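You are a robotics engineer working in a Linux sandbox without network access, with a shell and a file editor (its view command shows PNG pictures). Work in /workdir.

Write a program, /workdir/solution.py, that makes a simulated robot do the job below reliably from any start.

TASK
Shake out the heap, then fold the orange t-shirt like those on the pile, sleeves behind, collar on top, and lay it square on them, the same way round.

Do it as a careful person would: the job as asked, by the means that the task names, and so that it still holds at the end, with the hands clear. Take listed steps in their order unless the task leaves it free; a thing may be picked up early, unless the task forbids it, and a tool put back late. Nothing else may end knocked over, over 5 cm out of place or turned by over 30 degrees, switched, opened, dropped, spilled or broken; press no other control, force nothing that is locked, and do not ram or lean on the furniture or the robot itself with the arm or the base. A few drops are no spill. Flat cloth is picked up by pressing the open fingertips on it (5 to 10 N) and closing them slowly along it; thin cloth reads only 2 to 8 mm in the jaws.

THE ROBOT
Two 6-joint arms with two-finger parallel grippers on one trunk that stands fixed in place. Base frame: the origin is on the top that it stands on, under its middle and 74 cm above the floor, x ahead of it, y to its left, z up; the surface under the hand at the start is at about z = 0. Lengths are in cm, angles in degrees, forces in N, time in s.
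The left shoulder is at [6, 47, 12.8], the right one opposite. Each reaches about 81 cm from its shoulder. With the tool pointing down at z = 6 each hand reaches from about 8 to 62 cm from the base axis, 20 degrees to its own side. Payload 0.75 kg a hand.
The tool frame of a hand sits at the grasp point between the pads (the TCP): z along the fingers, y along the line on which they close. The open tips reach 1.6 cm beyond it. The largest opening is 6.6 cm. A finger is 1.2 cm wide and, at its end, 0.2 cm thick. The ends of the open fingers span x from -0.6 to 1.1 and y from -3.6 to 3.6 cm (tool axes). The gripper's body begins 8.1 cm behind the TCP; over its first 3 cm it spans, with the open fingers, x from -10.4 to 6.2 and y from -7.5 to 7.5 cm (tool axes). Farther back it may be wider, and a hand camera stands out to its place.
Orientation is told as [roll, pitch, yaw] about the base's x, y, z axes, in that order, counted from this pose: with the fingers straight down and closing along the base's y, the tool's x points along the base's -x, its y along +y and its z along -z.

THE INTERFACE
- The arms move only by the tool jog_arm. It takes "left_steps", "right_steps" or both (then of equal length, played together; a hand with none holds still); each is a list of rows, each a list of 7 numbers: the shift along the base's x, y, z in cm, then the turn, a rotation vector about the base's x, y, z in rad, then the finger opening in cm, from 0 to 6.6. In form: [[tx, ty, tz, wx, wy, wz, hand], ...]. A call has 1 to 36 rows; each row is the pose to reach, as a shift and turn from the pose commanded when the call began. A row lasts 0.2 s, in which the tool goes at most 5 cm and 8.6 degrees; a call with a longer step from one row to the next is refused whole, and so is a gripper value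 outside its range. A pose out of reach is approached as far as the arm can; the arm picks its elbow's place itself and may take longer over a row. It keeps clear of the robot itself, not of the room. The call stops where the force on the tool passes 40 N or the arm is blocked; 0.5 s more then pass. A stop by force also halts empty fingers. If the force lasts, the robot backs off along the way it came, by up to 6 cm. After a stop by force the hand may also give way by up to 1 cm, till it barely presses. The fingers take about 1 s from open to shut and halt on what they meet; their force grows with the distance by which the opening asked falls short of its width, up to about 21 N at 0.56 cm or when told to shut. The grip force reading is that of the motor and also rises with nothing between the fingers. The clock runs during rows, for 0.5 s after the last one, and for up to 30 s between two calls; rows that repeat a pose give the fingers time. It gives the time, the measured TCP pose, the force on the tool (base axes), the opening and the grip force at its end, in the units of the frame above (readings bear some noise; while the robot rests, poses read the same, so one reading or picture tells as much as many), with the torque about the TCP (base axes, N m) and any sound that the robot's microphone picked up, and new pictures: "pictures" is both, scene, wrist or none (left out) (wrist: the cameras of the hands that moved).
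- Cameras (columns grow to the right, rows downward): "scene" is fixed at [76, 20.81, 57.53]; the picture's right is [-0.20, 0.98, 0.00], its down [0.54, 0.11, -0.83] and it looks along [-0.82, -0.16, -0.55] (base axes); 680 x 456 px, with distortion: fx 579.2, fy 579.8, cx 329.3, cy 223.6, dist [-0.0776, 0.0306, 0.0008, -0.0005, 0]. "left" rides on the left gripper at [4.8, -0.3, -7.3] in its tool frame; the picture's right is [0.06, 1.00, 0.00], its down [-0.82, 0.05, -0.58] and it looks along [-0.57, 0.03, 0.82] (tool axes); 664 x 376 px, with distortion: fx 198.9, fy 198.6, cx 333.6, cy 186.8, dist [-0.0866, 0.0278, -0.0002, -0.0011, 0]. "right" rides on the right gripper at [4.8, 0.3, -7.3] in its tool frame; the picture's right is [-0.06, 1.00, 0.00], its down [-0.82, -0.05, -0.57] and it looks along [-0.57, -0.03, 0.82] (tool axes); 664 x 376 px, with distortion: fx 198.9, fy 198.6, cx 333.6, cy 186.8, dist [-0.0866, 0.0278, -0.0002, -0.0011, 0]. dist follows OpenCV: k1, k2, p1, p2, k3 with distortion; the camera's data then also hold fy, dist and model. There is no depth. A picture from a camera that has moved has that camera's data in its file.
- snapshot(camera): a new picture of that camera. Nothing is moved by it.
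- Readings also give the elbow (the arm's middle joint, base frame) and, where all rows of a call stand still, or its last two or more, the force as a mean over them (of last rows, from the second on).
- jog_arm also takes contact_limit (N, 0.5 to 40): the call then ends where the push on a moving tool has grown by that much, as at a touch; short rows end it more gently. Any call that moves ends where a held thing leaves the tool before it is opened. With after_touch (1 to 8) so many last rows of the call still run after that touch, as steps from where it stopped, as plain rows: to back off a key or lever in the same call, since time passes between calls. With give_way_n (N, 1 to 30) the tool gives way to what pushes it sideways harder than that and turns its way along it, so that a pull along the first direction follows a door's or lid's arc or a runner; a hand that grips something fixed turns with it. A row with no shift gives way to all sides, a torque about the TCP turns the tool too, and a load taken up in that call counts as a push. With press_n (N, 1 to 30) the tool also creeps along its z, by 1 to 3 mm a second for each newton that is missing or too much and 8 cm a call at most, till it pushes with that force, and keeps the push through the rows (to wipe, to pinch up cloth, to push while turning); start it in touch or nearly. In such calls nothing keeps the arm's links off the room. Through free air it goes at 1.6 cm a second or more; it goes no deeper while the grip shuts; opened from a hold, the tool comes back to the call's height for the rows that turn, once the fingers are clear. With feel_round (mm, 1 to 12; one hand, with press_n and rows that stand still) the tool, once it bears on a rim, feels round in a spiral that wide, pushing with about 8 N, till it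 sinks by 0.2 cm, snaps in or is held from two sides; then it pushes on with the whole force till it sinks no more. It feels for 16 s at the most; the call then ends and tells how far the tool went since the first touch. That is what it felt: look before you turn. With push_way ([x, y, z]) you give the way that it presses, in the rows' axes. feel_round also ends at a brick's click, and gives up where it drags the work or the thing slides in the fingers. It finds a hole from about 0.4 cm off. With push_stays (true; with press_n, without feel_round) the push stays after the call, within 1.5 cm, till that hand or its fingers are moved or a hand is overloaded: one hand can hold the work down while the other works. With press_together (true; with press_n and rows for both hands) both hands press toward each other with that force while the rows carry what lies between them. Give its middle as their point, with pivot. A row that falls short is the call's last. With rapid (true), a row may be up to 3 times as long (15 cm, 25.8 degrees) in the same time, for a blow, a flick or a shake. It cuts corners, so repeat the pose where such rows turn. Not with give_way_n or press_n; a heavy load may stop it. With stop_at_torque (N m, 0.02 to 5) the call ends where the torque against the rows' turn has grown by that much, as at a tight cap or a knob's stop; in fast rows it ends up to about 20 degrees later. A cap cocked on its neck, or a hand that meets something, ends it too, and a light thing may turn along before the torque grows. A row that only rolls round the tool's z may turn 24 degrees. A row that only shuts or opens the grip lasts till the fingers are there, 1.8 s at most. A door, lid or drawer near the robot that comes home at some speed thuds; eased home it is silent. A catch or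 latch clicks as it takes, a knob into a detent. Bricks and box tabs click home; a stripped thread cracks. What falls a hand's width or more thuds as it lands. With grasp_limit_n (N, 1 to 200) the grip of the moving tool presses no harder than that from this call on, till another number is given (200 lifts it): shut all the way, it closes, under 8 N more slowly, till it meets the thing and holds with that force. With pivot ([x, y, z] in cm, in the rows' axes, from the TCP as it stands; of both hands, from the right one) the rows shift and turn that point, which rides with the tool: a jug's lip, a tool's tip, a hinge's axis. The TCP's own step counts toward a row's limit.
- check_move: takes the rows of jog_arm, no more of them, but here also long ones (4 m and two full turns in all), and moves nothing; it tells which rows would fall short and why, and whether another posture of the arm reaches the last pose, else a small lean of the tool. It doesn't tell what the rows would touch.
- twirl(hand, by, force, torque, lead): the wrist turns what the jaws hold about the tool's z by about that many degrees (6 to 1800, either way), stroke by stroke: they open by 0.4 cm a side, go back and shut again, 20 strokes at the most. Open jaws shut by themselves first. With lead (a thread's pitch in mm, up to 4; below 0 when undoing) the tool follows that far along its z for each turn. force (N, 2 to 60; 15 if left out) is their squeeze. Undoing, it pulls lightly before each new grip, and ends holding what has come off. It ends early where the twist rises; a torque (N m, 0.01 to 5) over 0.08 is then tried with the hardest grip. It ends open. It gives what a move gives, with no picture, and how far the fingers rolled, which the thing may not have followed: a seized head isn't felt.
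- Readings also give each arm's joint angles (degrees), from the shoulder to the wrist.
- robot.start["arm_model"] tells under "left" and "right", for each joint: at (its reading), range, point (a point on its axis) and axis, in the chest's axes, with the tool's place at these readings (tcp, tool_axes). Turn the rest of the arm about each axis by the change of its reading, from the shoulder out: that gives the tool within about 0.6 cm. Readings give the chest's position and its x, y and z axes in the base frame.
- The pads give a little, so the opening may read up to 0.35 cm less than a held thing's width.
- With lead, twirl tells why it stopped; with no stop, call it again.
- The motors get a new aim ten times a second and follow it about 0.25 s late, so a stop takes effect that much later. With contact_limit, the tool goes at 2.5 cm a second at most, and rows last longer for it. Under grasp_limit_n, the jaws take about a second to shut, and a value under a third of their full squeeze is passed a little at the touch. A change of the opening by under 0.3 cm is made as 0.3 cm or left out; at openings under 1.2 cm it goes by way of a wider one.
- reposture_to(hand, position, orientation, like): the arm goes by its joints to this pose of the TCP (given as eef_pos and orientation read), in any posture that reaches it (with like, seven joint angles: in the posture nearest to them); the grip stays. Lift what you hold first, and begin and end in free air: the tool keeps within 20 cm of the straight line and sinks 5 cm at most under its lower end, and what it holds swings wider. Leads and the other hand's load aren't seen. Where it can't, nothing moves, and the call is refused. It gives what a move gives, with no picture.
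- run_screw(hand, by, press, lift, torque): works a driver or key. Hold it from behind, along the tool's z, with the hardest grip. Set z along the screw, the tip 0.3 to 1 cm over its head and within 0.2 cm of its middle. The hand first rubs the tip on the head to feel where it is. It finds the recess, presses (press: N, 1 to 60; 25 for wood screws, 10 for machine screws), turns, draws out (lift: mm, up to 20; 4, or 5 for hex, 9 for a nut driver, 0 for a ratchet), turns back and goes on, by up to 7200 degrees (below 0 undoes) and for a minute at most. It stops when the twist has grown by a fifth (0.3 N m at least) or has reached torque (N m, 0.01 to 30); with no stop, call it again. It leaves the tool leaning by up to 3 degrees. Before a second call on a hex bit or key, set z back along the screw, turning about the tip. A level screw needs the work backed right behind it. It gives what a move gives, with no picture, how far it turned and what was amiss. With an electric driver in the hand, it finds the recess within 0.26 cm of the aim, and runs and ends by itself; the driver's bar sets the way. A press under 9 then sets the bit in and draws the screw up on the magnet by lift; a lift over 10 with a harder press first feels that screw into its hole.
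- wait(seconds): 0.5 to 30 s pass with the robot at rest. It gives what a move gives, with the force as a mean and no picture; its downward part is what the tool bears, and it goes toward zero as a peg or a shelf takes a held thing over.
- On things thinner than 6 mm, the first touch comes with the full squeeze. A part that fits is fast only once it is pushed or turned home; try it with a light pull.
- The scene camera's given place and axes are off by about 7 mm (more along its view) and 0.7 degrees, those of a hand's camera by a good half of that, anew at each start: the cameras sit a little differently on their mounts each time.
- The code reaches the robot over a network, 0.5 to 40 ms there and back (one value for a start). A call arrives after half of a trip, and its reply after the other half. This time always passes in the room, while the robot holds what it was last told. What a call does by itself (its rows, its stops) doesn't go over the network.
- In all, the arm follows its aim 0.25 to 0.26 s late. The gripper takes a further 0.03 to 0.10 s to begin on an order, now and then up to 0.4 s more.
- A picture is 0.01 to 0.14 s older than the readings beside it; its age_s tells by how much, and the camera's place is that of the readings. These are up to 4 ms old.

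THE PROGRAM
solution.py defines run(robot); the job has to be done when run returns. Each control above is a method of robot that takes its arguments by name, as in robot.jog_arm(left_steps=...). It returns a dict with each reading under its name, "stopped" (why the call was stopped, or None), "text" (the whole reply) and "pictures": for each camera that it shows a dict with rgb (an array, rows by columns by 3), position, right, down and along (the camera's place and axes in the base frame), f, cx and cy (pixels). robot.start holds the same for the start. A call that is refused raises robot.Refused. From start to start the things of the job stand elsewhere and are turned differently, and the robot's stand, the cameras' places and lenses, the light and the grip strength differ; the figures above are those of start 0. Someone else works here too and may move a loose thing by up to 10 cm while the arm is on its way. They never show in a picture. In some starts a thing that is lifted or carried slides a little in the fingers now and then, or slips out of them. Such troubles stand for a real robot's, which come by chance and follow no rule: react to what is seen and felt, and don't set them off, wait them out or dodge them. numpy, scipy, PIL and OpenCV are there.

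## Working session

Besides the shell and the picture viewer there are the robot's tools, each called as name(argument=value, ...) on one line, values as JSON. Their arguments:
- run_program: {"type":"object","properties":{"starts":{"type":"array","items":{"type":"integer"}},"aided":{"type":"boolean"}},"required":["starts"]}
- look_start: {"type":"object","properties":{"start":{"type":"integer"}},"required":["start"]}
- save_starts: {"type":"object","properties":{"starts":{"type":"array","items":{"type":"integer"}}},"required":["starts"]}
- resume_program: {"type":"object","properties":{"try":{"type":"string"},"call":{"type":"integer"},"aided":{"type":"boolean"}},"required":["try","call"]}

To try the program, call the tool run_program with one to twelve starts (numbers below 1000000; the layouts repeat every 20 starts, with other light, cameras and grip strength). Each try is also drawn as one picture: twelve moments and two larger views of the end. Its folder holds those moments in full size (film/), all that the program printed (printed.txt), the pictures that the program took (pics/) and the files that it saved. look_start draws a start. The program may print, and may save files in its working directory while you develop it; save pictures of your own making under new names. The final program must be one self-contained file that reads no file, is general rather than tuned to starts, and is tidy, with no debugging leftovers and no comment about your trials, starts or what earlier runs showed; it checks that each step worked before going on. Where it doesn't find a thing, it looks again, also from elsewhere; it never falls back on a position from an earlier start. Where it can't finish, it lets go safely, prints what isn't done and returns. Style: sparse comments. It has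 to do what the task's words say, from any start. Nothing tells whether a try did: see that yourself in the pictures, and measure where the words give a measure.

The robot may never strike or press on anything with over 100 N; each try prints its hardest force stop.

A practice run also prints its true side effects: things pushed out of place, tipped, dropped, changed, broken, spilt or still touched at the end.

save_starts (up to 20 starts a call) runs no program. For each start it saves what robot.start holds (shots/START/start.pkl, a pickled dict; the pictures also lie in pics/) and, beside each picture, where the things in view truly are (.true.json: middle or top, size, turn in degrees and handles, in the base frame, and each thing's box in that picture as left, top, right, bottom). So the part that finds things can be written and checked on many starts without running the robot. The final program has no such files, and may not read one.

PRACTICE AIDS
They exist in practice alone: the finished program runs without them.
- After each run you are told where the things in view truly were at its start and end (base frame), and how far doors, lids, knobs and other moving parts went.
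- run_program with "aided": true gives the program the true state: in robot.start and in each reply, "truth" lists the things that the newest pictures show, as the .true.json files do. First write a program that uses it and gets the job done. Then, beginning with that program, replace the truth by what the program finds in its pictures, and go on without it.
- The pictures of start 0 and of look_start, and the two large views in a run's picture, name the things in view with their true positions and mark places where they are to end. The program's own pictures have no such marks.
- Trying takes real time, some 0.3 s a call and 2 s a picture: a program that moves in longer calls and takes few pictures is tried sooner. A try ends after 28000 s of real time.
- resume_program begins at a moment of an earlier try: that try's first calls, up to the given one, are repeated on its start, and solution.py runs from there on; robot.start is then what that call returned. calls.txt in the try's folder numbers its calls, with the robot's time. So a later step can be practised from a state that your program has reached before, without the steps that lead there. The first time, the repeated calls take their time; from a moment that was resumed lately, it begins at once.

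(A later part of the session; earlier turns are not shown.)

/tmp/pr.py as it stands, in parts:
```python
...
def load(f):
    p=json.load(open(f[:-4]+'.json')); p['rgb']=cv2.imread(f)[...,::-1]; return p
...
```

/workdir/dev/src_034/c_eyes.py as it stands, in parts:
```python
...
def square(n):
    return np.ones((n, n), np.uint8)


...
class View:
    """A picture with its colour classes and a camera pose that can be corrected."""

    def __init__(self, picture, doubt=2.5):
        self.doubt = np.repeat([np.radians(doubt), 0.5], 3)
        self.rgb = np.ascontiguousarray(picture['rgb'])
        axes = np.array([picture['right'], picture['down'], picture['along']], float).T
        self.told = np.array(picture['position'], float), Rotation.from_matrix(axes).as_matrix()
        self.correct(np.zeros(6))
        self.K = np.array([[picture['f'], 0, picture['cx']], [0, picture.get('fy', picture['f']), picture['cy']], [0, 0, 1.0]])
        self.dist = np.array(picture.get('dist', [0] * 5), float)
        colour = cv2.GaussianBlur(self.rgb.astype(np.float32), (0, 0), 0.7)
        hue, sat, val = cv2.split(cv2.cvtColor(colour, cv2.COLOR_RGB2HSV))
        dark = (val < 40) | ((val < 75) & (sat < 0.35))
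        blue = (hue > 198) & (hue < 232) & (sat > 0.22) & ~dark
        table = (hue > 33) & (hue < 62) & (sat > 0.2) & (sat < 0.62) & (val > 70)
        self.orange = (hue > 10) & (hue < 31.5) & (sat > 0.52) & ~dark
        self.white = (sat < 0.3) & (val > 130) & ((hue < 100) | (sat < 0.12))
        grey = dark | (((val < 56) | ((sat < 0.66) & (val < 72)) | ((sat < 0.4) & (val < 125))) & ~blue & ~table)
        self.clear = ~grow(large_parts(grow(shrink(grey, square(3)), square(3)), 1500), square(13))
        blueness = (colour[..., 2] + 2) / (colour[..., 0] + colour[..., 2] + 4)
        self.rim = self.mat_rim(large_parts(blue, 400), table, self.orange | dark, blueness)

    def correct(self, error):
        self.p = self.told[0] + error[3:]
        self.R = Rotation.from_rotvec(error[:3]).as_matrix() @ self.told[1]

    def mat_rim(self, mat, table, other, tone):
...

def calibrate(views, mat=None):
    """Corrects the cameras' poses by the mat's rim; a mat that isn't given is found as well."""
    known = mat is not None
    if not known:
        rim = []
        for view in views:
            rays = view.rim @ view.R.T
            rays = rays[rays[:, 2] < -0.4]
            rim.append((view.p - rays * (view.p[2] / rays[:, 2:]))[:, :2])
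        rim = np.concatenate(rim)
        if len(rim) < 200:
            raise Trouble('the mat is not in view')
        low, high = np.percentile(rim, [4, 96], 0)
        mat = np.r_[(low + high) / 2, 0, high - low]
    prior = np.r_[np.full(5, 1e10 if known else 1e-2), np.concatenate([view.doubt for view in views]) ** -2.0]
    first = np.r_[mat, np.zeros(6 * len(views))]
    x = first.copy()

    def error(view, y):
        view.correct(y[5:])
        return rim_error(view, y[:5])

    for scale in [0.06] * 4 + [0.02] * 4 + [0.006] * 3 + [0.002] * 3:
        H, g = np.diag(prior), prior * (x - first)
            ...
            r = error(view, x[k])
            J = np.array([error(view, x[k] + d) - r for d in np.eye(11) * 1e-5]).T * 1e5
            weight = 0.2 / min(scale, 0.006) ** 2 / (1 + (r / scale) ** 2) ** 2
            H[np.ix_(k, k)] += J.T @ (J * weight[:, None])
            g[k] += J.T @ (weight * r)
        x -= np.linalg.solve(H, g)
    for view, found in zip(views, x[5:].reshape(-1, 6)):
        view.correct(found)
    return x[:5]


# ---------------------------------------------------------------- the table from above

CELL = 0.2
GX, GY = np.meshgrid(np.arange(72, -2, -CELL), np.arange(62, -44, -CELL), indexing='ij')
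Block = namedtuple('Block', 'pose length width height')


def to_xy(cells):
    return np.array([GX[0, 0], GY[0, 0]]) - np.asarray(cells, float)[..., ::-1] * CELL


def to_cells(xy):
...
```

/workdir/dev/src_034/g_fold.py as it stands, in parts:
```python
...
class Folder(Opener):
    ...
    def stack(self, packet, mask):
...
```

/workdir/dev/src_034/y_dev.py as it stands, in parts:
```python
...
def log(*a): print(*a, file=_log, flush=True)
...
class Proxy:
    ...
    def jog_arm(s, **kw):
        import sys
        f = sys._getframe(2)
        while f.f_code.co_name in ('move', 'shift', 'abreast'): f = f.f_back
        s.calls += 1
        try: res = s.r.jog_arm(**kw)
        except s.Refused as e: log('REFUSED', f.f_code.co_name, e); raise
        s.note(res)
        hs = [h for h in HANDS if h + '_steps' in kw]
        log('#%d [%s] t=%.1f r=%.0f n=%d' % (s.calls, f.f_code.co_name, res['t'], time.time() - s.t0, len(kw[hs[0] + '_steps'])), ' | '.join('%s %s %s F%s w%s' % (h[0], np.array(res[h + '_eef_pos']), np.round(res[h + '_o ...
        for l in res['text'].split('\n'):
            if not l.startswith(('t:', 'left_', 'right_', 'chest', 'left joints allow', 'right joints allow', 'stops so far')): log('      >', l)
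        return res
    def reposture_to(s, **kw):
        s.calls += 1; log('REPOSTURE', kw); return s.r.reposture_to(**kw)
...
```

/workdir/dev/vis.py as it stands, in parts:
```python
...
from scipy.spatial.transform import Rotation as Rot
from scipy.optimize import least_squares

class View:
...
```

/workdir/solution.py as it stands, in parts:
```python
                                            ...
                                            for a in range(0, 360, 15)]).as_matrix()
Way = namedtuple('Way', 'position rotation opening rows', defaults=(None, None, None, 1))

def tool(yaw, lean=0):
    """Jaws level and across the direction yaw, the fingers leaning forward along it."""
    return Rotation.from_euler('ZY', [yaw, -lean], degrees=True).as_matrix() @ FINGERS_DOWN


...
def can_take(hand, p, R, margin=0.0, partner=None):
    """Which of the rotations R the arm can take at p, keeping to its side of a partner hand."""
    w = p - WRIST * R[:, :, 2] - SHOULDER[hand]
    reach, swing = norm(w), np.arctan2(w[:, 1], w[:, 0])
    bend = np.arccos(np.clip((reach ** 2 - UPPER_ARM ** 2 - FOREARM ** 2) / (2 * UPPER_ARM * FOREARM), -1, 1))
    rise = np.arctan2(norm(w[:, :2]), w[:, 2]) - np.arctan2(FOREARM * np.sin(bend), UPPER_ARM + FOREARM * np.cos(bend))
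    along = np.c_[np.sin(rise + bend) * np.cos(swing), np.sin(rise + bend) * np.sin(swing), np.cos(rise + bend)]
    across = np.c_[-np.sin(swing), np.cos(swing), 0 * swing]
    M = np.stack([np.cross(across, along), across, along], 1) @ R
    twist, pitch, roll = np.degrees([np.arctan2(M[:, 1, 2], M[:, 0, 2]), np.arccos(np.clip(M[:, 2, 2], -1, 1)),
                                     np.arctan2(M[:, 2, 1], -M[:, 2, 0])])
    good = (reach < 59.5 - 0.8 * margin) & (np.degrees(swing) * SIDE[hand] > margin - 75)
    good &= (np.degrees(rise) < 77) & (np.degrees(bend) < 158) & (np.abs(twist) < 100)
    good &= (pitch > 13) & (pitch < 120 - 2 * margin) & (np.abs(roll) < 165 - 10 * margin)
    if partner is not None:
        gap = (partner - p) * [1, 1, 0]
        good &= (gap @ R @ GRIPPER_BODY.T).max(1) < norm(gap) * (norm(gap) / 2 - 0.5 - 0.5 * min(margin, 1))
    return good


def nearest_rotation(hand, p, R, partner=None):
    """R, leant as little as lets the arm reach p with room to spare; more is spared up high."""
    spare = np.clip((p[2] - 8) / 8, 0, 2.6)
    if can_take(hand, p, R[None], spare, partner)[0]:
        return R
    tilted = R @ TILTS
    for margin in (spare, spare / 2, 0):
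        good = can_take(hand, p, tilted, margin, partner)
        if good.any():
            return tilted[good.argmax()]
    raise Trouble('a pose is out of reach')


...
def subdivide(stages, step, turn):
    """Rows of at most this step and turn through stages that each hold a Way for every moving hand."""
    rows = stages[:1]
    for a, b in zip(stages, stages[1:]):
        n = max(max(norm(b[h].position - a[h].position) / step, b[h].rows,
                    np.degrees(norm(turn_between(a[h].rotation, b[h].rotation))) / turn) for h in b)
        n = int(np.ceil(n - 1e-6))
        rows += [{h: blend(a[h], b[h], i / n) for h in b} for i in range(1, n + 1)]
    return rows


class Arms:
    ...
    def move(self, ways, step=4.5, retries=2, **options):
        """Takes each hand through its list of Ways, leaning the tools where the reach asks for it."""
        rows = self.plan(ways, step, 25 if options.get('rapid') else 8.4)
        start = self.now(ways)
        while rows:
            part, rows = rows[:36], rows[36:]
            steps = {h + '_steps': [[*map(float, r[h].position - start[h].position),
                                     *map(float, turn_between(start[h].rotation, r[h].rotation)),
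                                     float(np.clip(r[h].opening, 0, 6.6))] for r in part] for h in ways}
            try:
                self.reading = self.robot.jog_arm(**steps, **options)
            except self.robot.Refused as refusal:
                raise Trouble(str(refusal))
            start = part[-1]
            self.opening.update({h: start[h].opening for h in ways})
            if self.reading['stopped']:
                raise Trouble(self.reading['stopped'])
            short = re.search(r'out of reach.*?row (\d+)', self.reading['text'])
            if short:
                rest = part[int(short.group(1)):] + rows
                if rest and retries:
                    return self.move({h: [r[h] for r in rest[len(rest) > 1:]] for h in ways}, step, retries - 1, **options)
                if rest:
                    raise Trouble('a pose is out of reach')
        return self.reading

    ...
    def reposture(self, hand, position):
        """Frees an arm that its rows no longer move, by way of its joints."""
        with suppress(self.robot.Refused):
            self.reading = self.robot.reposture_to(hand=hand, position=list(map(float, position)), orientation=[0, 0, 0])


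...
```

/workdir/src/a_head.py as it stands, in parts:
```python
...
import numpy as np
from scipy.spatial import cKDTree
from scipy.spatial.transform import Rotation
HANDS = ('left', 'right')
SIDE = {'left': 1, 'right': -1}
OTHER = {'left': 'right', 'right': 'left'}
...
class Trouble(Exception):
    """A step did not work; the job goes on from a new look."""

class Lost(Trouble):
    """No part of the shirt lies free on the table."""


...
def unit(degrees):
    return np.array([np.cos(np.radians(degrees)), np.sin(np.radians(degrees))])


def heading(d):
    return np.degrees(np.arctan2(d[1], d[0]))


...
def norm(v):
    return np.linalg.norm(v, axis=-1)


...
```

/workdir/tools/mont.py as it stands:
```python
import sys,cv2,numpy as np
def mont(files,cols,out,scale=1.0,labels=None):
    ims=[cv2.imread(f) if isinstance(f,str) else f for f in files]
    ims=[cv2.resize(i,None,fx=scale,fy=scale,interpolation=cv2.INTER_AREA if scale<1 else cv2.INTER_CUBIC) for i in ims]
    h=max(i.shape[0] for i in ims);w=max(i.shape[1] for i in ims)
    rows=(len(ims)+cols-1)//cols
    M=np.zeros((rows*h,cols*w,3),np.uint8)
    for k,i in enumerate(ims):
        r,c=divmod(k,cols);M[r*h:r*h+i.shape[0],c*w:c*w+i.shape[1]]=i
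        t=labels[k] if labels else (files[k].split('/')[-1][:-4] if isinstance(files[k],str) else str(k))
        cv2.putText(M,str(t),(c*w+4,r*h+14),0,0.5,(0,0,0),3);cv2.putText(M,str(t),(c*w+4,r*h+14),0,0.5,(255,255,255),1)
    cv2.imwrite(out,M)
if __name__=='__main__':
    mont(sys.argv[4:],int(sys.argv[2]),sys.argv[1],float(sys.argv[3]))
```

View /workdir/v/a.png

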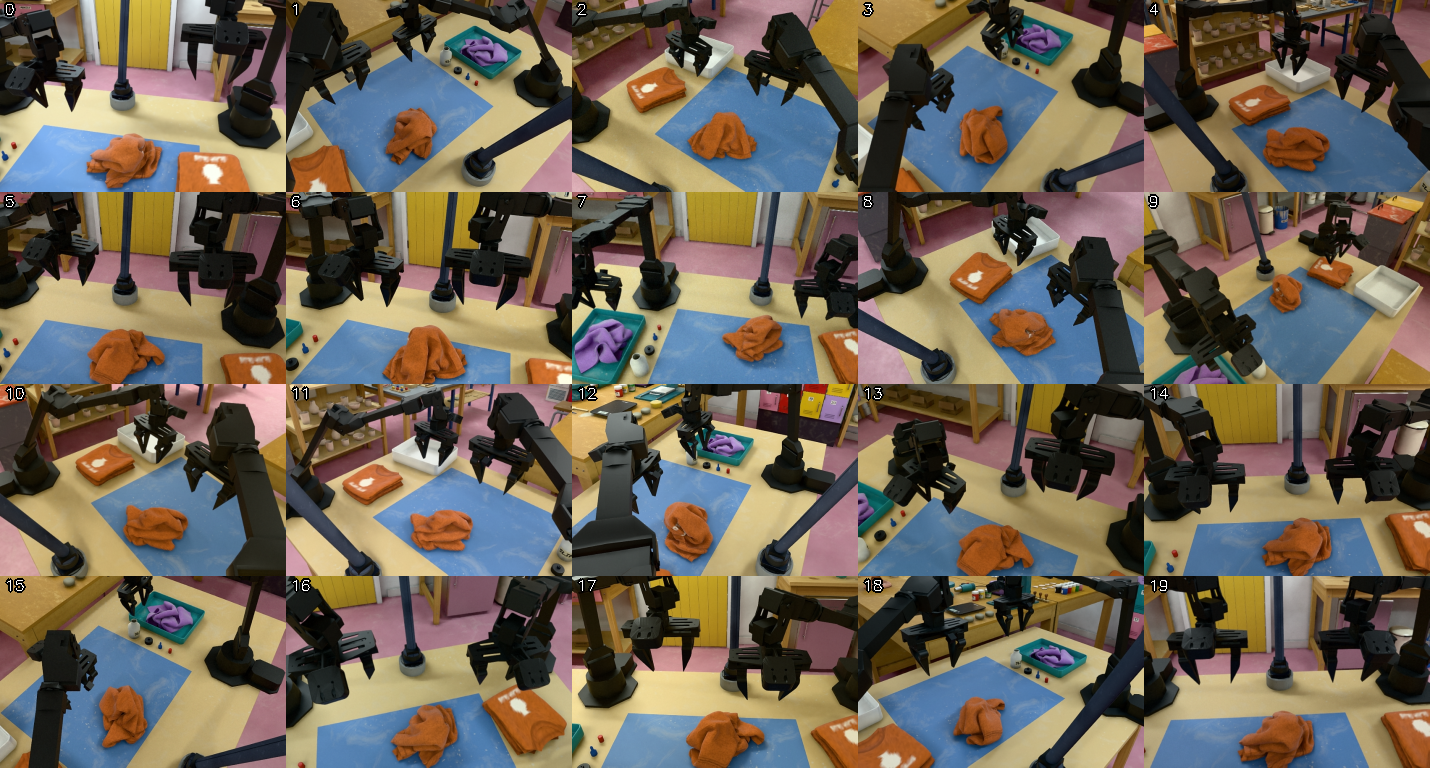

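```bash
cd /workdir && python3 - <<'E'
import re,glob
from collections import defaultdict
R=defaultdict(list)
for f in glob.glob('runs/034_*/log.txt'):
    last=None
    for l in open(f):
        if l.startswith('#'): last=l
        m=re.search(r'(\w+) hand out of reach.*row \d+: (.*); short by ([\d.]+) cm and ([\d.]+)',l)
        if m: R[(re.search(r'\[(\w+)\]',last).group(1),m.group(2)[:22])].append((float(m.group(3)),float(m.group(4))))
for k,v in sorted(R.items()): print(k,len(v),max(x[0] for x in v),max(x[1] for x in v))
E
grep -h -B1 'out of reach, appr' runs/034_start0/log.txt | cut -c1-220 | head -12; for k in 1 11 14 15 17; do echo == $k; grep -B3 -m2 "a pose is out" runs/034_start$k/log.txt | cut -c1-200; done
```

```text
('look', 'joint 4, 5 at its end ') 1 0.2 6.0
('look', 'joint 6 at its end (1 ') 6 0.6 8.0
('look', "the arm can't take tha") 2 0.4 5.0
('put_down', 'joint 6 at its end (1 ') 26 3.1 8.0
('put_down', "the arm can't take tha") 9 1.4 7.0
('put_pile_back', 'joint 4 at its end (1 ') 1 2.8 4.0
('set_down', 'joint 6 at its end (1 ') 81 0.4 11.0
== 1
      > left hand out of reach, approached as far as the arm can: row 4 (row 4: joint 6 at its end (1 is at the shoulder); short by 0.1 cm and 6.0 degrees)
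#94 [set_down] t=269.8 r=2704 n=18 l [52.  10.6 13.6] [ 24  33 163] F[-6  4 -1] w4.48 | r [23.   6.2 12.9] [  2  11 -16] F[2 7 3] w4.48
      > left hand out of reach, approached as far as the arm can: row 3 (row 3: joint 6 at its end (1 is at the shoulder); short by 0.1 cm and 8.0 degrees)
TROUBLE Trouble('a pose is out of reach')
== 11
      > right hand out of reach, approached as far as the arm can: row 1 (row 1: joint 6 at its end (1 is at the shoulder); short by 0.2 cm and 7.0 degrees)
#129 [set_down] t=367.5 r=3788 n=11 l [17.9 10.5 13.6] [  1   9 -20] F[ 3 -6  0] w4.46 | r [54.1 -8.3 12.3] [   2   33 -136] F[8 6 1] w4.5
      > right hand out of reach, approached as far as the arm can: row 1 (row 1: joint 6 at its end (1 is at the shoulder); short by 0.3 cm and 7.0 degrees)
TROUBLE Trouble('a pose is out of reach')
== 14
      > left hand out of reach, approached as far as the arm can: row 2 (row 2: joint 6 at its end (1 is at the shoulder); short by 0.2 cm and 3.0 degrees)
#66 [set_down] t=184.3 r=1873 n=18 l [51.5  7.4 13.3] [ 23  42 162] F[-4  3 -3] w4.5 | r [22.2  2.9 13.4] [ 0 10  0] F[-3 -7 -2] w4.46
      > left hand out of reach, approached as far as the arm can: row 4 (row 4: joint 6 at its end (1 is at the shoulder); short by 0.3 cm and 8.0 degrees)
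TROUBLE Trouble('a pose is out of reach')
--
      > left hand out of reach, approached as far as the arm can: row 3 (row 3: joint 6 at its end (1 is at the shoulder); short by 0.2 cm and 7.0 degrees)
#121 [set_down] t=349.8 r=3378 n=17 l [51.7  9.9 12.4] [ 24  35 163] F[-2  2 -2] w4.48 | r [23.5  3.7 13.4] [ 0 10  6] F[1 0 2] w4.5
      > left hand out of reach, approached as far as the arm can: row 4 (row 4: joint 6 at its end (1 is at the shoulder); short by 0.2 cm and 8.0 degrees)
TROUBLE Trouble('a pose is out of reach')
== 15
      > left hand out of reach, approached as far as the arm can: row 3 (row 3: joint 6 at its end (1 is at the shoulder); short by 0.1 cm and 7.0 degrees)
#142 [set_down] t=403.0 r=4265 n=14 l [51.   8.9 13.3] [ 25  34 163] F[-4  4 -1] w4.48 | r [22.3  3.6 13.4] [ 0 10  5] F[ -5 -11  -2] w4.48
      > left hand out of reach, approached as far as the arm can: row 1 (row 1: joint 6 at its end (1 is at the shoulder); short by 0.1 cm and 7.0 degrees)
TROUBLE Trouble('a pose is out of reach')
--
      > left hand out of reach, approached as far as the arm can: row 1 (row 1: joint 6 at its end (1 is at the shoulder); short by 0.2 cm and 6.0 degrees)
#149 [set_down] t=420.8 r=4303 n=36 l [46.1  9.6 16.3] [  1  33 135] F[ 3 -4 -1] w4.48 | r [19.1  0.1 16.6] [-1  9  4] F[-3 -9 -3] w4.45
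      > left hand out of reach, approached as far as the arm can: row 1 (row 1: joint 6 at its end (1 is at the shoulder); short by 0.2 cm and 6.0 degrees)
TROUBLE Trouble('a pose is out of reach')
== 17
      > left hand out of reach, approached as far as the arm can: row 1 (row 1: joint 6 at its end (1 is at the shoulder); short by 0.2 cm and 6.0 degrees)
#21 [set_down] t=49.5 r=310 n=19 l [50.4  6.4 13.5] [-12  28 124] F[ 6 -6  0] w4.46 | r [ 23.1 -13.8  14.7] [ 0  9 18] F[ 2  3 -1] w4.61
      > left hand out of reach, approached as far as the arm can: row 1 (row 1: joint 6 at its end (1 is at the shoulder); short by 0.1 cm and 6.0 degrees)
TROUBLE Trouble('a pose is out of reach')
```

```bash
cd /workdir && cat > src/b_arms.py <<'E'
# ---------------------------------------------------------------- arms

SHOULDER = {h: np.array([6, 47 * SIDE[h], 12.8]) for h in HANDS}
UPPER_ARM, FOREARM, WRIST, LONGEST = 30.59, 30.0, 19.97, 76.0
FINGERS_DOWN = np.diag([-1.0, 1.0, -1.0])
GRIPPER_BODY = np.array([[x, y, z] for x, y in ((-10.4, -3.5), (-10.4, 3.5), (6.2, -3.5), (6.2, 3.5),
                                                (-3, -7.5), (-3, 7.5), (3, -7.5), (3, 7.5)) for z in (-8.1, -12)])
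TILTS = Rotation.from_rotvec([[0, 0, 0]] + [[*(np.radians(m) * unit(a)), 0] for m in range(2, 102, 2)
                                            for a in range(0, 360, 15)]).as_matrix()
Way = namedtuple('Way', 'position rotation opening rows', defaults=(None, None, None, 1))


def tool(yaw, lean=0):
    """Jaws level and across the direction yaw, the fingers leaning forward along it."""
    return Rotation.from_euler('ZY', [yaw, -lean], degrees=True).as_matrix() @ FINGERS_DOWN


def azimuth(hand, p):
    return heading(np.asarray(p)[:2] - SHOULDER[hand][:2])


def turn_between(A, B):
    return Rotation.from_matrix(B @ A.T).as_rotvec()


def blend(a, b, share):
    turn = Rotation.from_rotvec(turn_between(a.rotation, b.rotation) * share).as_matrix()
    return Way(a.position + (b.position - a.position) * share, turn @ a.rotation,
               a.opening + (b.opening - a.opening) * share)


def subdivide(stages, step, turn):
    """Rows of at most this step and turn through stages that each hold a Way for every moving hand."""
    rows = stages[:1]
    for a, b in zip(stages, stages[1:]):
        n = max(max(norm(b[h].position - a[h].position) / step, b[h].rows,
                    np.degrees(norm(turn_between(a[h].rotation, b[h].rotation))) / turn) for h in b)
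        n = int(np.ceil(n - 1e-6))
        rows += [{h: blend(a[h], b[h], i / n) for h in b} for i in range(1, n + 1)]
    return rows


class Arm:
    """The joints of one arm. They stand off their readings by offsets that the hand's camera reveals."""

    def __init__(self, hand):
        self.side, self.shoulder, self.offsets = SIDE[hand], SHOULDER[hand], np.zeros(6)

    def joints(self, p, R):
        w = p - WRIST * R[..., 2] - self.shoulder
        swing = np.arctan2(w[..., 1], w[..., 0])
        bend = np.arccos(np.clip((norm(w) ** 2 - UPPER_ARM ** 2 - FOREARM ** 2) / (2 * UPPER_ARM * FOREARM), -1, 1))
        rise = np.arctan2(norm(w[..., :2]), w[..., 2])
        rise -= np.arctan2(FOREARM * np.sin(bend), UPPER_ARM + FOREARM * np.cos(bend))
        M = Rotation.from_euler('ZY', np.stack([swing, rise + bend], -1)).inv().as_matrix() @ R
        twist, roll = np.arctan2(M[..., 1, 2], M[..., 0, 2]), np.arctan2(M[..., 2, 1], -M[..., 2, 0])
        return np.degrees(np.stack([swing, rise, bend, twist, np.arccos(np.clip(M[..., 2, 2], -1, 1)), roll], -1))

    def pose(self, q):
        upper, fore = Rotation.from_euler('ZY', [[q[0], q[1]], [q[0], q[1] + q[2]]], degrees=True).as_matrix()
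        R = fore @ Rotation.from_euler('ZYZ', q[3:], degrees=True).as_matrix()
        return self.shoulder + UPPER_ARM * upper[:, 2] + FOREARM * fore[:, 2] + WRIST * R[:, 2], R

    def as_true(self, p, R):
        return self.pose(self.joints(p, R) + self.offsets)

    def as_read(self, p, R):
        return self.pose(self.joints(p, R) - self.offsets)

    def can_take(self, p, R, margin=0.0, partner=None):
        """Which of the rotations R the arm can take at p, keeping to its side of a partner hand."""
        swing, rise, bend, twist, pitch, roll = (self.joints(p, R) - self.offsets).T
        good = (swing * self.side > margin - 75) & (rise < 77) & (bend > 22 + 6 * margin) & (bend < 158)
        good &= (np.abs(twist) < 100) & (pitch > 13) & (pitch < 120 - 2 * margin) & (np.abs(roll) < 165 - 10 * margin)
        if partner is not None:
            gap = (partner - p) * [1, 1, 0]
            good &= (gap @ R @ GRIPPER_BODY.T).max(1) < norm(gap) * (norm(gap) / 2 - 0.5 - 0.5 * min(margin, 1))
        return good

    def nearest_rotation(self, p, R, partner=None):
        """R, leant as little as lets the arm reach p with room to spare; more is spared up high."""
        spare = np.clip((p[2] - 8) / 8, 0, 2.6)
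        if self.can_take(p, R[None], spare, partner)[0]:
            return R
        tilted = R @ TILTS
        for margin in (spare, spare / 2, 0):
            good = self.can_take(p, tilted, margin, partner)
            if good.any():
                return tilted[good.argmax()]
        raise Trouble('a pose is out of reach')

    def halfway(self, a, b):
        """Between two Ways, and None unless the wrist has to roll the long way round."""
        first, last = self.joints(*a[:2]), self.joints(*b[:2])
        if abs(last[5] - first[5]) > 150:
            return blend(a, b, 0.5)._replace(rotation=self.pose((first + last) / 2)[1])


class Arms:
    """Moves the hands by their true poses."""

    def __init__(self, robot):
        self.robot, self.reading = robot, robot.start
        self.arm = {h: Arm(h) for h in HANDS}
        self.opening = {h: min(6.6, self.width(h)) if self.width(h) > 2.4 else 0.0 for h in HANDS}

    def read(self, hand):
        turn = Rotation.from_euler('xyz', self.reading[hand + '_orientation'], degrees=True)
        return np.array(self.reading[hand + '_eef_pos'], float), turn.as_matrix() @ FINGERS_DOWN

    def position(self, hand):
        return self.arm[hand].as_true(*self.read(hand))[0]

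    def width(self, hand):
        return self.reading[hand + '_gripper_width']

    def plan(self, ways, step, turn):
        """The rows, as the robot reads poses, with the tools leant where the reach asks for it."""
        stages = [{h: Way(*self.arm[h].as_true(*self.read(h)), self.opening[h]) for h in ways}]
        for k in range(max(map(len, ways.values()))):
            last, stage = stages[-1], {}
            for h, way in ways.items():
                goal = way[k] if k < len(way) else Way()
                stage[h] = Way(*(old if new is None else new for old, new in zip(last[h], goal)))
                stage[h] = stage[h]._replace(position=np.array(stage[h].position, float))
            halves = {h: self.arm[h].halfway(last[h], stage[h]) for h in ways}
            if any(halves.values()):
                stages.append({h: halves[h] or blend(last[h], stage[h], 0.5) for h in ways})
            stages.append(stage)
        rows = subdivide(stages, 0.96 * step, 0.92 * turn)[1:]
        for row in rows:
            for h, (p, R, opening, _) in row.items():
                if norm(p - stages[0][h].position) > 0.01:
                    R = self.arm[h].nearest_rotation(p, R, row[OTHER[h]].position if len(row) == 2 else None)
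                row[h] = Way(*self.arm[h].as_read(p, R), opening)
        return rows

    def play(self, rows, step, turn, options):
        """Runs rows till one falls short; gives those that are left."""
        start = {h: Way(*self.read(h), self.opening[h]) for h in rows[0]}
        rows = subdivide([start] + rows, step, turn)[1:]
        while rows:
            part, rows = rows[:36], rows[36:]
            steps = {h + '_steps': [[*map(float, r[h].position - start[h].position),
                                     *map(float, turn_between(start[h].rotation, r[h].rotation)),
                                     float(np.clip(r[h].opening, 0, 6.6))] for r in part] for h in start}
            try:
                self.reading = self.robot.jog_arm(**steps, **options)
            except self.robot.Refused as refusal:
                raise Trouble(str(refusal))
            start = part[-1]
            self.opening.update({h: way.opening for h, way in start.items()})
            if self.reading['stopped']:
                raise (Slip if 'left the tool' in self.reading['stopped'] else Trouble)(self.reading['stopped'])
            short = re.search(r'out of reach.*?row (\d+)', self.reading['text'])
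            if short:
                rest = part[int(short.group(1)):] + rows
                return rest[len(rest) > 1:]

    def move(self, ways, step=4.7, **options):
        """Takes each hand through its list of Ways."""
        turn = 25 if options.get('rapid') else 8.5
        rows = self.plan(ways, step, turn)
        for _ in range(3):
            rows = self.play(rows, step, turn, options)
            if not rows:
                return self.reading
        raise Trouble('a pose is out of reach')

    def shift(self, shifts, **options):
        return self.move({h: [Way(self.position(h) + d)] for h, d in shifts.items()}, **options)

    def reposture(self, hand, position):
        """Frees an arm that its rows no longer move, by way of its joints."""
        with suppress(self.robot.Refused):
            self.reading = self.robot.reposture_to(hand=hand, position=list(map(float, position)), orientation=[0, 0, 0])


E
python3 - <<'E'
import re
p='/workdir/src/a_head.py'; s=open(p).read()
s=s.replace('''from scipy.spatial import cKDTree''','''from scipy.optimize import least_squares
from scipy.spatial import cKDTree''')
s=s.replace('''class Lost(Trouble):''','''class Slip(Trouble):
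    """The jaws do not hold the cloth."""


class Lost(Trouble):''')
open(p,'w').write(s)
p='/workdir/src/c_eyes.py'; s=open(p).read()
s=s.replace('''    def __init__(self, picture, doubt=2.5):
        self.doubt = np.repeat([np.radians(doubt), 0.5], 3)
        self.rgb = np.ascontiguousarray(picture['rgb'])
        axes = np.array([picture['right'], picture['down'], picture['along']], float).T
        self.told = np.array(picture['position'], float), Rotation.from_matrix(axes).as_matrix()
        self.correct(np.zeros(6))
''','''    def __init__(self, picture, arm=None, tool_pose=None):
        self.arm, self.tool_pose = arm, tool_pose
        self.rgb = np.ascontiguousarray(picture['rgb'])
        axes = np.array([picture['right'], picture['down'], picture['along']], float).T
        self.told = np.array(picture['position'], float), Rotation.from_matrix(axes).as_matrix()
        self.correct(np.zeros(6))
''')
s=s.replace('''    def correct(self, error):
        self.p = self.told[0] + error[3:]
        self.R = Rotation.from_rotvec(error[:3]).as_matrix() @ self.told[1]
''','''    def expected(self):
        """The camera's pose by the readings and by what is known of its arm's offsets."""
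        if not self.arm:
            return self.told
        p, R = self.arm.as_true(*self.tool_pose)
        turn = R @ self.tool_pose[1].T
        return p + turn @ (self.told[0] - self.tool_pose[0]), turn @ self.told[1]

    def correct(self, error, pose=None):
        p, R = pose or self.expected()
        self.p, self.R = p + error[3:], Rotation.from_rotvec(error[:3]).as_matrix() @ R
''')
s=s.replace('''def calibrate(views, mat=None):''','''def calibrate(views, mat=None, doubt=0.8):''')
s=s.replace('''    prior = np.r_[np.full(5, 1e10 if known else 1e-2), np.concatenate([view.doubt for view in views]) ** -2.0]
''','''    doubts = [np.repeat([np.radians(doubt if view.arm else 0.5), 0.5], 3) for view in views]
    prior = np.r_[np.full(5, 1e10 if known else 1e-2), np.concatenate(doubts) ** -2.0]
    poses = {view: view.expected() for view in views}
''')
s=s.replace("view.correct(y[5:])","view.correct(y[5:], poses[view])")
s=s.replace('''    return x[:5]

''','''    return x[:5]


def fit_offsets(arm, views):
    """Gives an arm the joint offsets that best explain the corrected poses of its camera."""
    def misfit(offsets):
        arm.offsets = offsets
        poses = [(view, *view.expected()) for view in views if view.arm is arm]
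        errors = [np.r_[(p - view.p) / 0.3, np.degrees(turn_between(R, view.R)) / 0.4] for view, p, R in poses]
        return np.concatenate(errors + [offsets / [1.2, 0.7, 0.7, 5, 3, 3]])

    arm.offsets = least_squares(misfit, arm.offsets + 0.1).x

''',1)
open(p,'w').write(s)
E
cat > /tmp/k3.py <<'E'
exec(open('/workdir/tools/data.py').read())
import time
np.set_printoptions(precision=1,suppress=True,linewidth=200)
for k in (16,5,19,10):
    mat,L,model=pickle.load(open(f'/workdir/runs/035_start{k}/cal.pkl','rb'))
    sc=pickle.load(open(f'/workdir/shots/{k}/start.pkl','rb'))['pictures']['scene']
    for idx in ([0,1,3],[0,1,4],[0,1,5,4],list(range(12))):
        A={h:Arm(h) for h in HANDS}; t=time.time()
        V=[View(pic,A[h],(p,R)) for i,(h,pic,q,p,R) in enumerate(L) if i//2 in idx]
        S=View(sc)
        for doubt in (4,1,.6,.6):
            m=calibrate(V+[S],doubt=doubt)
            for a in A.values(): fit_offsets(a,V)
            if doubt in(4,): print('   first',m)
        E=[]
        for h,pic,q,p,R in L:
            v=View(pic,A[h],(p,R)); calibrate([v],m); e=v.expected(); E.append(np.r_[v.p-e[0],np.degrees(turn_between(e[1],v.R))])
        print(k,idx[:4],m,A['left'].offsets,A['right'].offsets,'rms',np.round(10*np.sqrt(np.mean(np.square(E),0))),'%.1fs'%(time.time()-t))
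E
python3 /tmp/k3.py
```

```text
   first [41.7 -7.1  0.4 47.  53.7]
16 [0, 1, 3] [42.1 -6.9  0.2 47.8 54.8] [ 1.3 -0.6  0.2 -1.4  0.7  2.9] [-3.1 -1.2  0.7 10.5 -2.1 -1.3] rms [2. 3. 2. 3. 2. 2.] 1.2s
   first [41.7 -7.2  0.3 46.9 53.7]
16 [0, 1, 4] [42.1 -7.   0.2 47.8 54.8] [ 1.3 -0.6  0.2 -1.4  0.6  2.8] [-3.  -1.2  0.8 10.4 -2.3 -1.1] rms [2. 3. 1. 3. 2. 2.] 1.2s
   first [41.7 -7.2  0.6 47.  53.8]
16 [0, 1, 5, 4] [42.1 -6.9  0.2 47.8 54.8] [ 1.2 -0.6  0.3 -1.3  0.5  2.8] [-3.  -1.4  1.1 10.5 -2.5 -1.4] rms [2. 3. 1. 3. 2. 2.] 1.4s
   first [41.8 -7.1  0.8 47.1 54. ]
16 [0, 1, 2, 3] [42.  -6.9  0.4 47.6 54.6] [ 1.  -0.6  0.6 -1.4  0.2  2.5] [-3.3 -1.4  1.5 10.7 -2.6 -1.9] rms [2. 2. 1. 3. 2. 2.] 2.7s
   first [41.7  2.6 -0.2 48.2 55.2]
5 [0, 1, 3] [41.7  2.5 -0.4 48.  55. ] [-2.   0.5 -0.1  6.3  0.   0.1] [ 0.2  0.3 -0.4 -1.4  1.7  4.1] rms [1. 3. 1. 3. 2. 1.] 1.2s
   first [41.8  2.6 -0.3 48.3 55.3]
5 [0, 1, 4] [41.7  2.4 -0.5 48.  55. ] [-2.   0.3  0.1  6.3 -0.1  0.3] [ 0.2  0.2 -0.2 -1.4  1.6  4.3] rms [2. 3. 1. 3. 2. 1.] 1.2s
   first [41.7  2.6 -0.1 48.3 55.3]
5 [0, 1, 5, 4] [41.7  2.5 -0.4 48.  55. ] [-2.   0.4 -0.   6.3 -0.   0.2] [ 0.2  0.3 -0.4 -1.4  1.6  4.2] rms [1. 3. 1. 2. 2. 1.] 1.3s
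   first [41.7  2.8  0.3 48.3 55.4]
5 [0, 1, 2, 3] [41.7  2.7 -0.1 48.2 55.2] [-2.   0.3 -0.1  6.3  0.1 -0.1] [ 0.4  0.7 -1.1 -1.3  2.   4.1] rms [2. 2. 1. 2. 2. 1.] 3.1s
   first [42.3 -7.7 -0.1 48.  55.1]
19 [0, 1, 3] [42.4 -7.6 -0.1 47.7 54.7] [ 0.5  0.1  0.3 -1.2 -1.  -0.2] [ 1.1 -0.1  0.7 -2.4 -2.2 -1.3] rms [2. 2. 1. 3. 3. 2.] 1.4s
   first [42.3 -7.8 -0.1 48.  55. ]
19 [0, 1, 4] [42.4 -7.8 -0.  47.7 54.7] [ 0.5  0.1  0.3 -1.2 -1.  -0.3] [ 1.2 -0.1  0.6 -2.4 -2.2 -1.2] rms [2. 3. 1. 3. 3. 1.] 1.4s
   first [42.3 -7.8 -0.1 48.  55.1]
19 [0, 1, 5, 4] [42.4 -7.7 -0.1 47.8 54.7] [ 0.5  0.   0.5 -1.2 -1.1 -0.2] [ 1.2 -0.4  0.9 -2.3 -2.3 -1.2] rms [2. 2. 1. 3. 3. 1.] 1.6s
   first [42.2 -7.6 -0.2 48.1 55.2]
19 [0, 1, 2, 3] [42.3 -7.6 -0.1 47.9 55. ] [ 0.7 -0.1  0.6 -1.3 -1.1 -0. ] [ 1.  -0.5  1.  -2.2 -2.1 -1.4] rms [2. 2. 1. 2. 3. 1.] 3.3s
   first [41.7 -7.6  0.2 48.  54.9]
10 [0, 1, 3] [41.8 -7.7  0.1 48.4 55.5] [ 0.9 -0.4  0.3 -3.2 -0.2  0.9] [-0.8 -0.7 -0.3  1.9  0.8  2.1] rms [2. 2. 2. 3. 2. 2.] 1.5s
   first [41.7 -7.7  0.2 48.1 55. ]
10 [0, 1, 4] [41.9 -7.7  0.1 48.5 55.6] [ 1.  -0.4  0.3 -3.4 -0.2  1.1] [-1.  -0.8 -0.3  2.1  0.8  2. ] rms [2. 2. 2. 3. 2. 2.] 1.4s
   first [41.8 -7.6  0.2 48.  55. ]
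10 [0, 1, 5, 4] [41.9 -7.7  0.  48.4 55.5] [ 1.  -0.4  0.4 -3.4 -0.4  1.2] [-0.9 -0.8 -0.2  2.2  0.5  2. ] rms [2. 2. 1. 3. 3. 2.] 1.7s
   first [41.9 -7.4  0.4 47.8 54.8]
10 [0, 1, 2, 3] [41.9 -7.5  0.1 48.1 55.1] [ 1.  -0.5  0.9 -3.3 -0.7  1. ] [-0.8 -0.5 -0.2  2.1  0.4  2.1] rms [1. 2. 1. 3. 2. 2.] 3.3s
```

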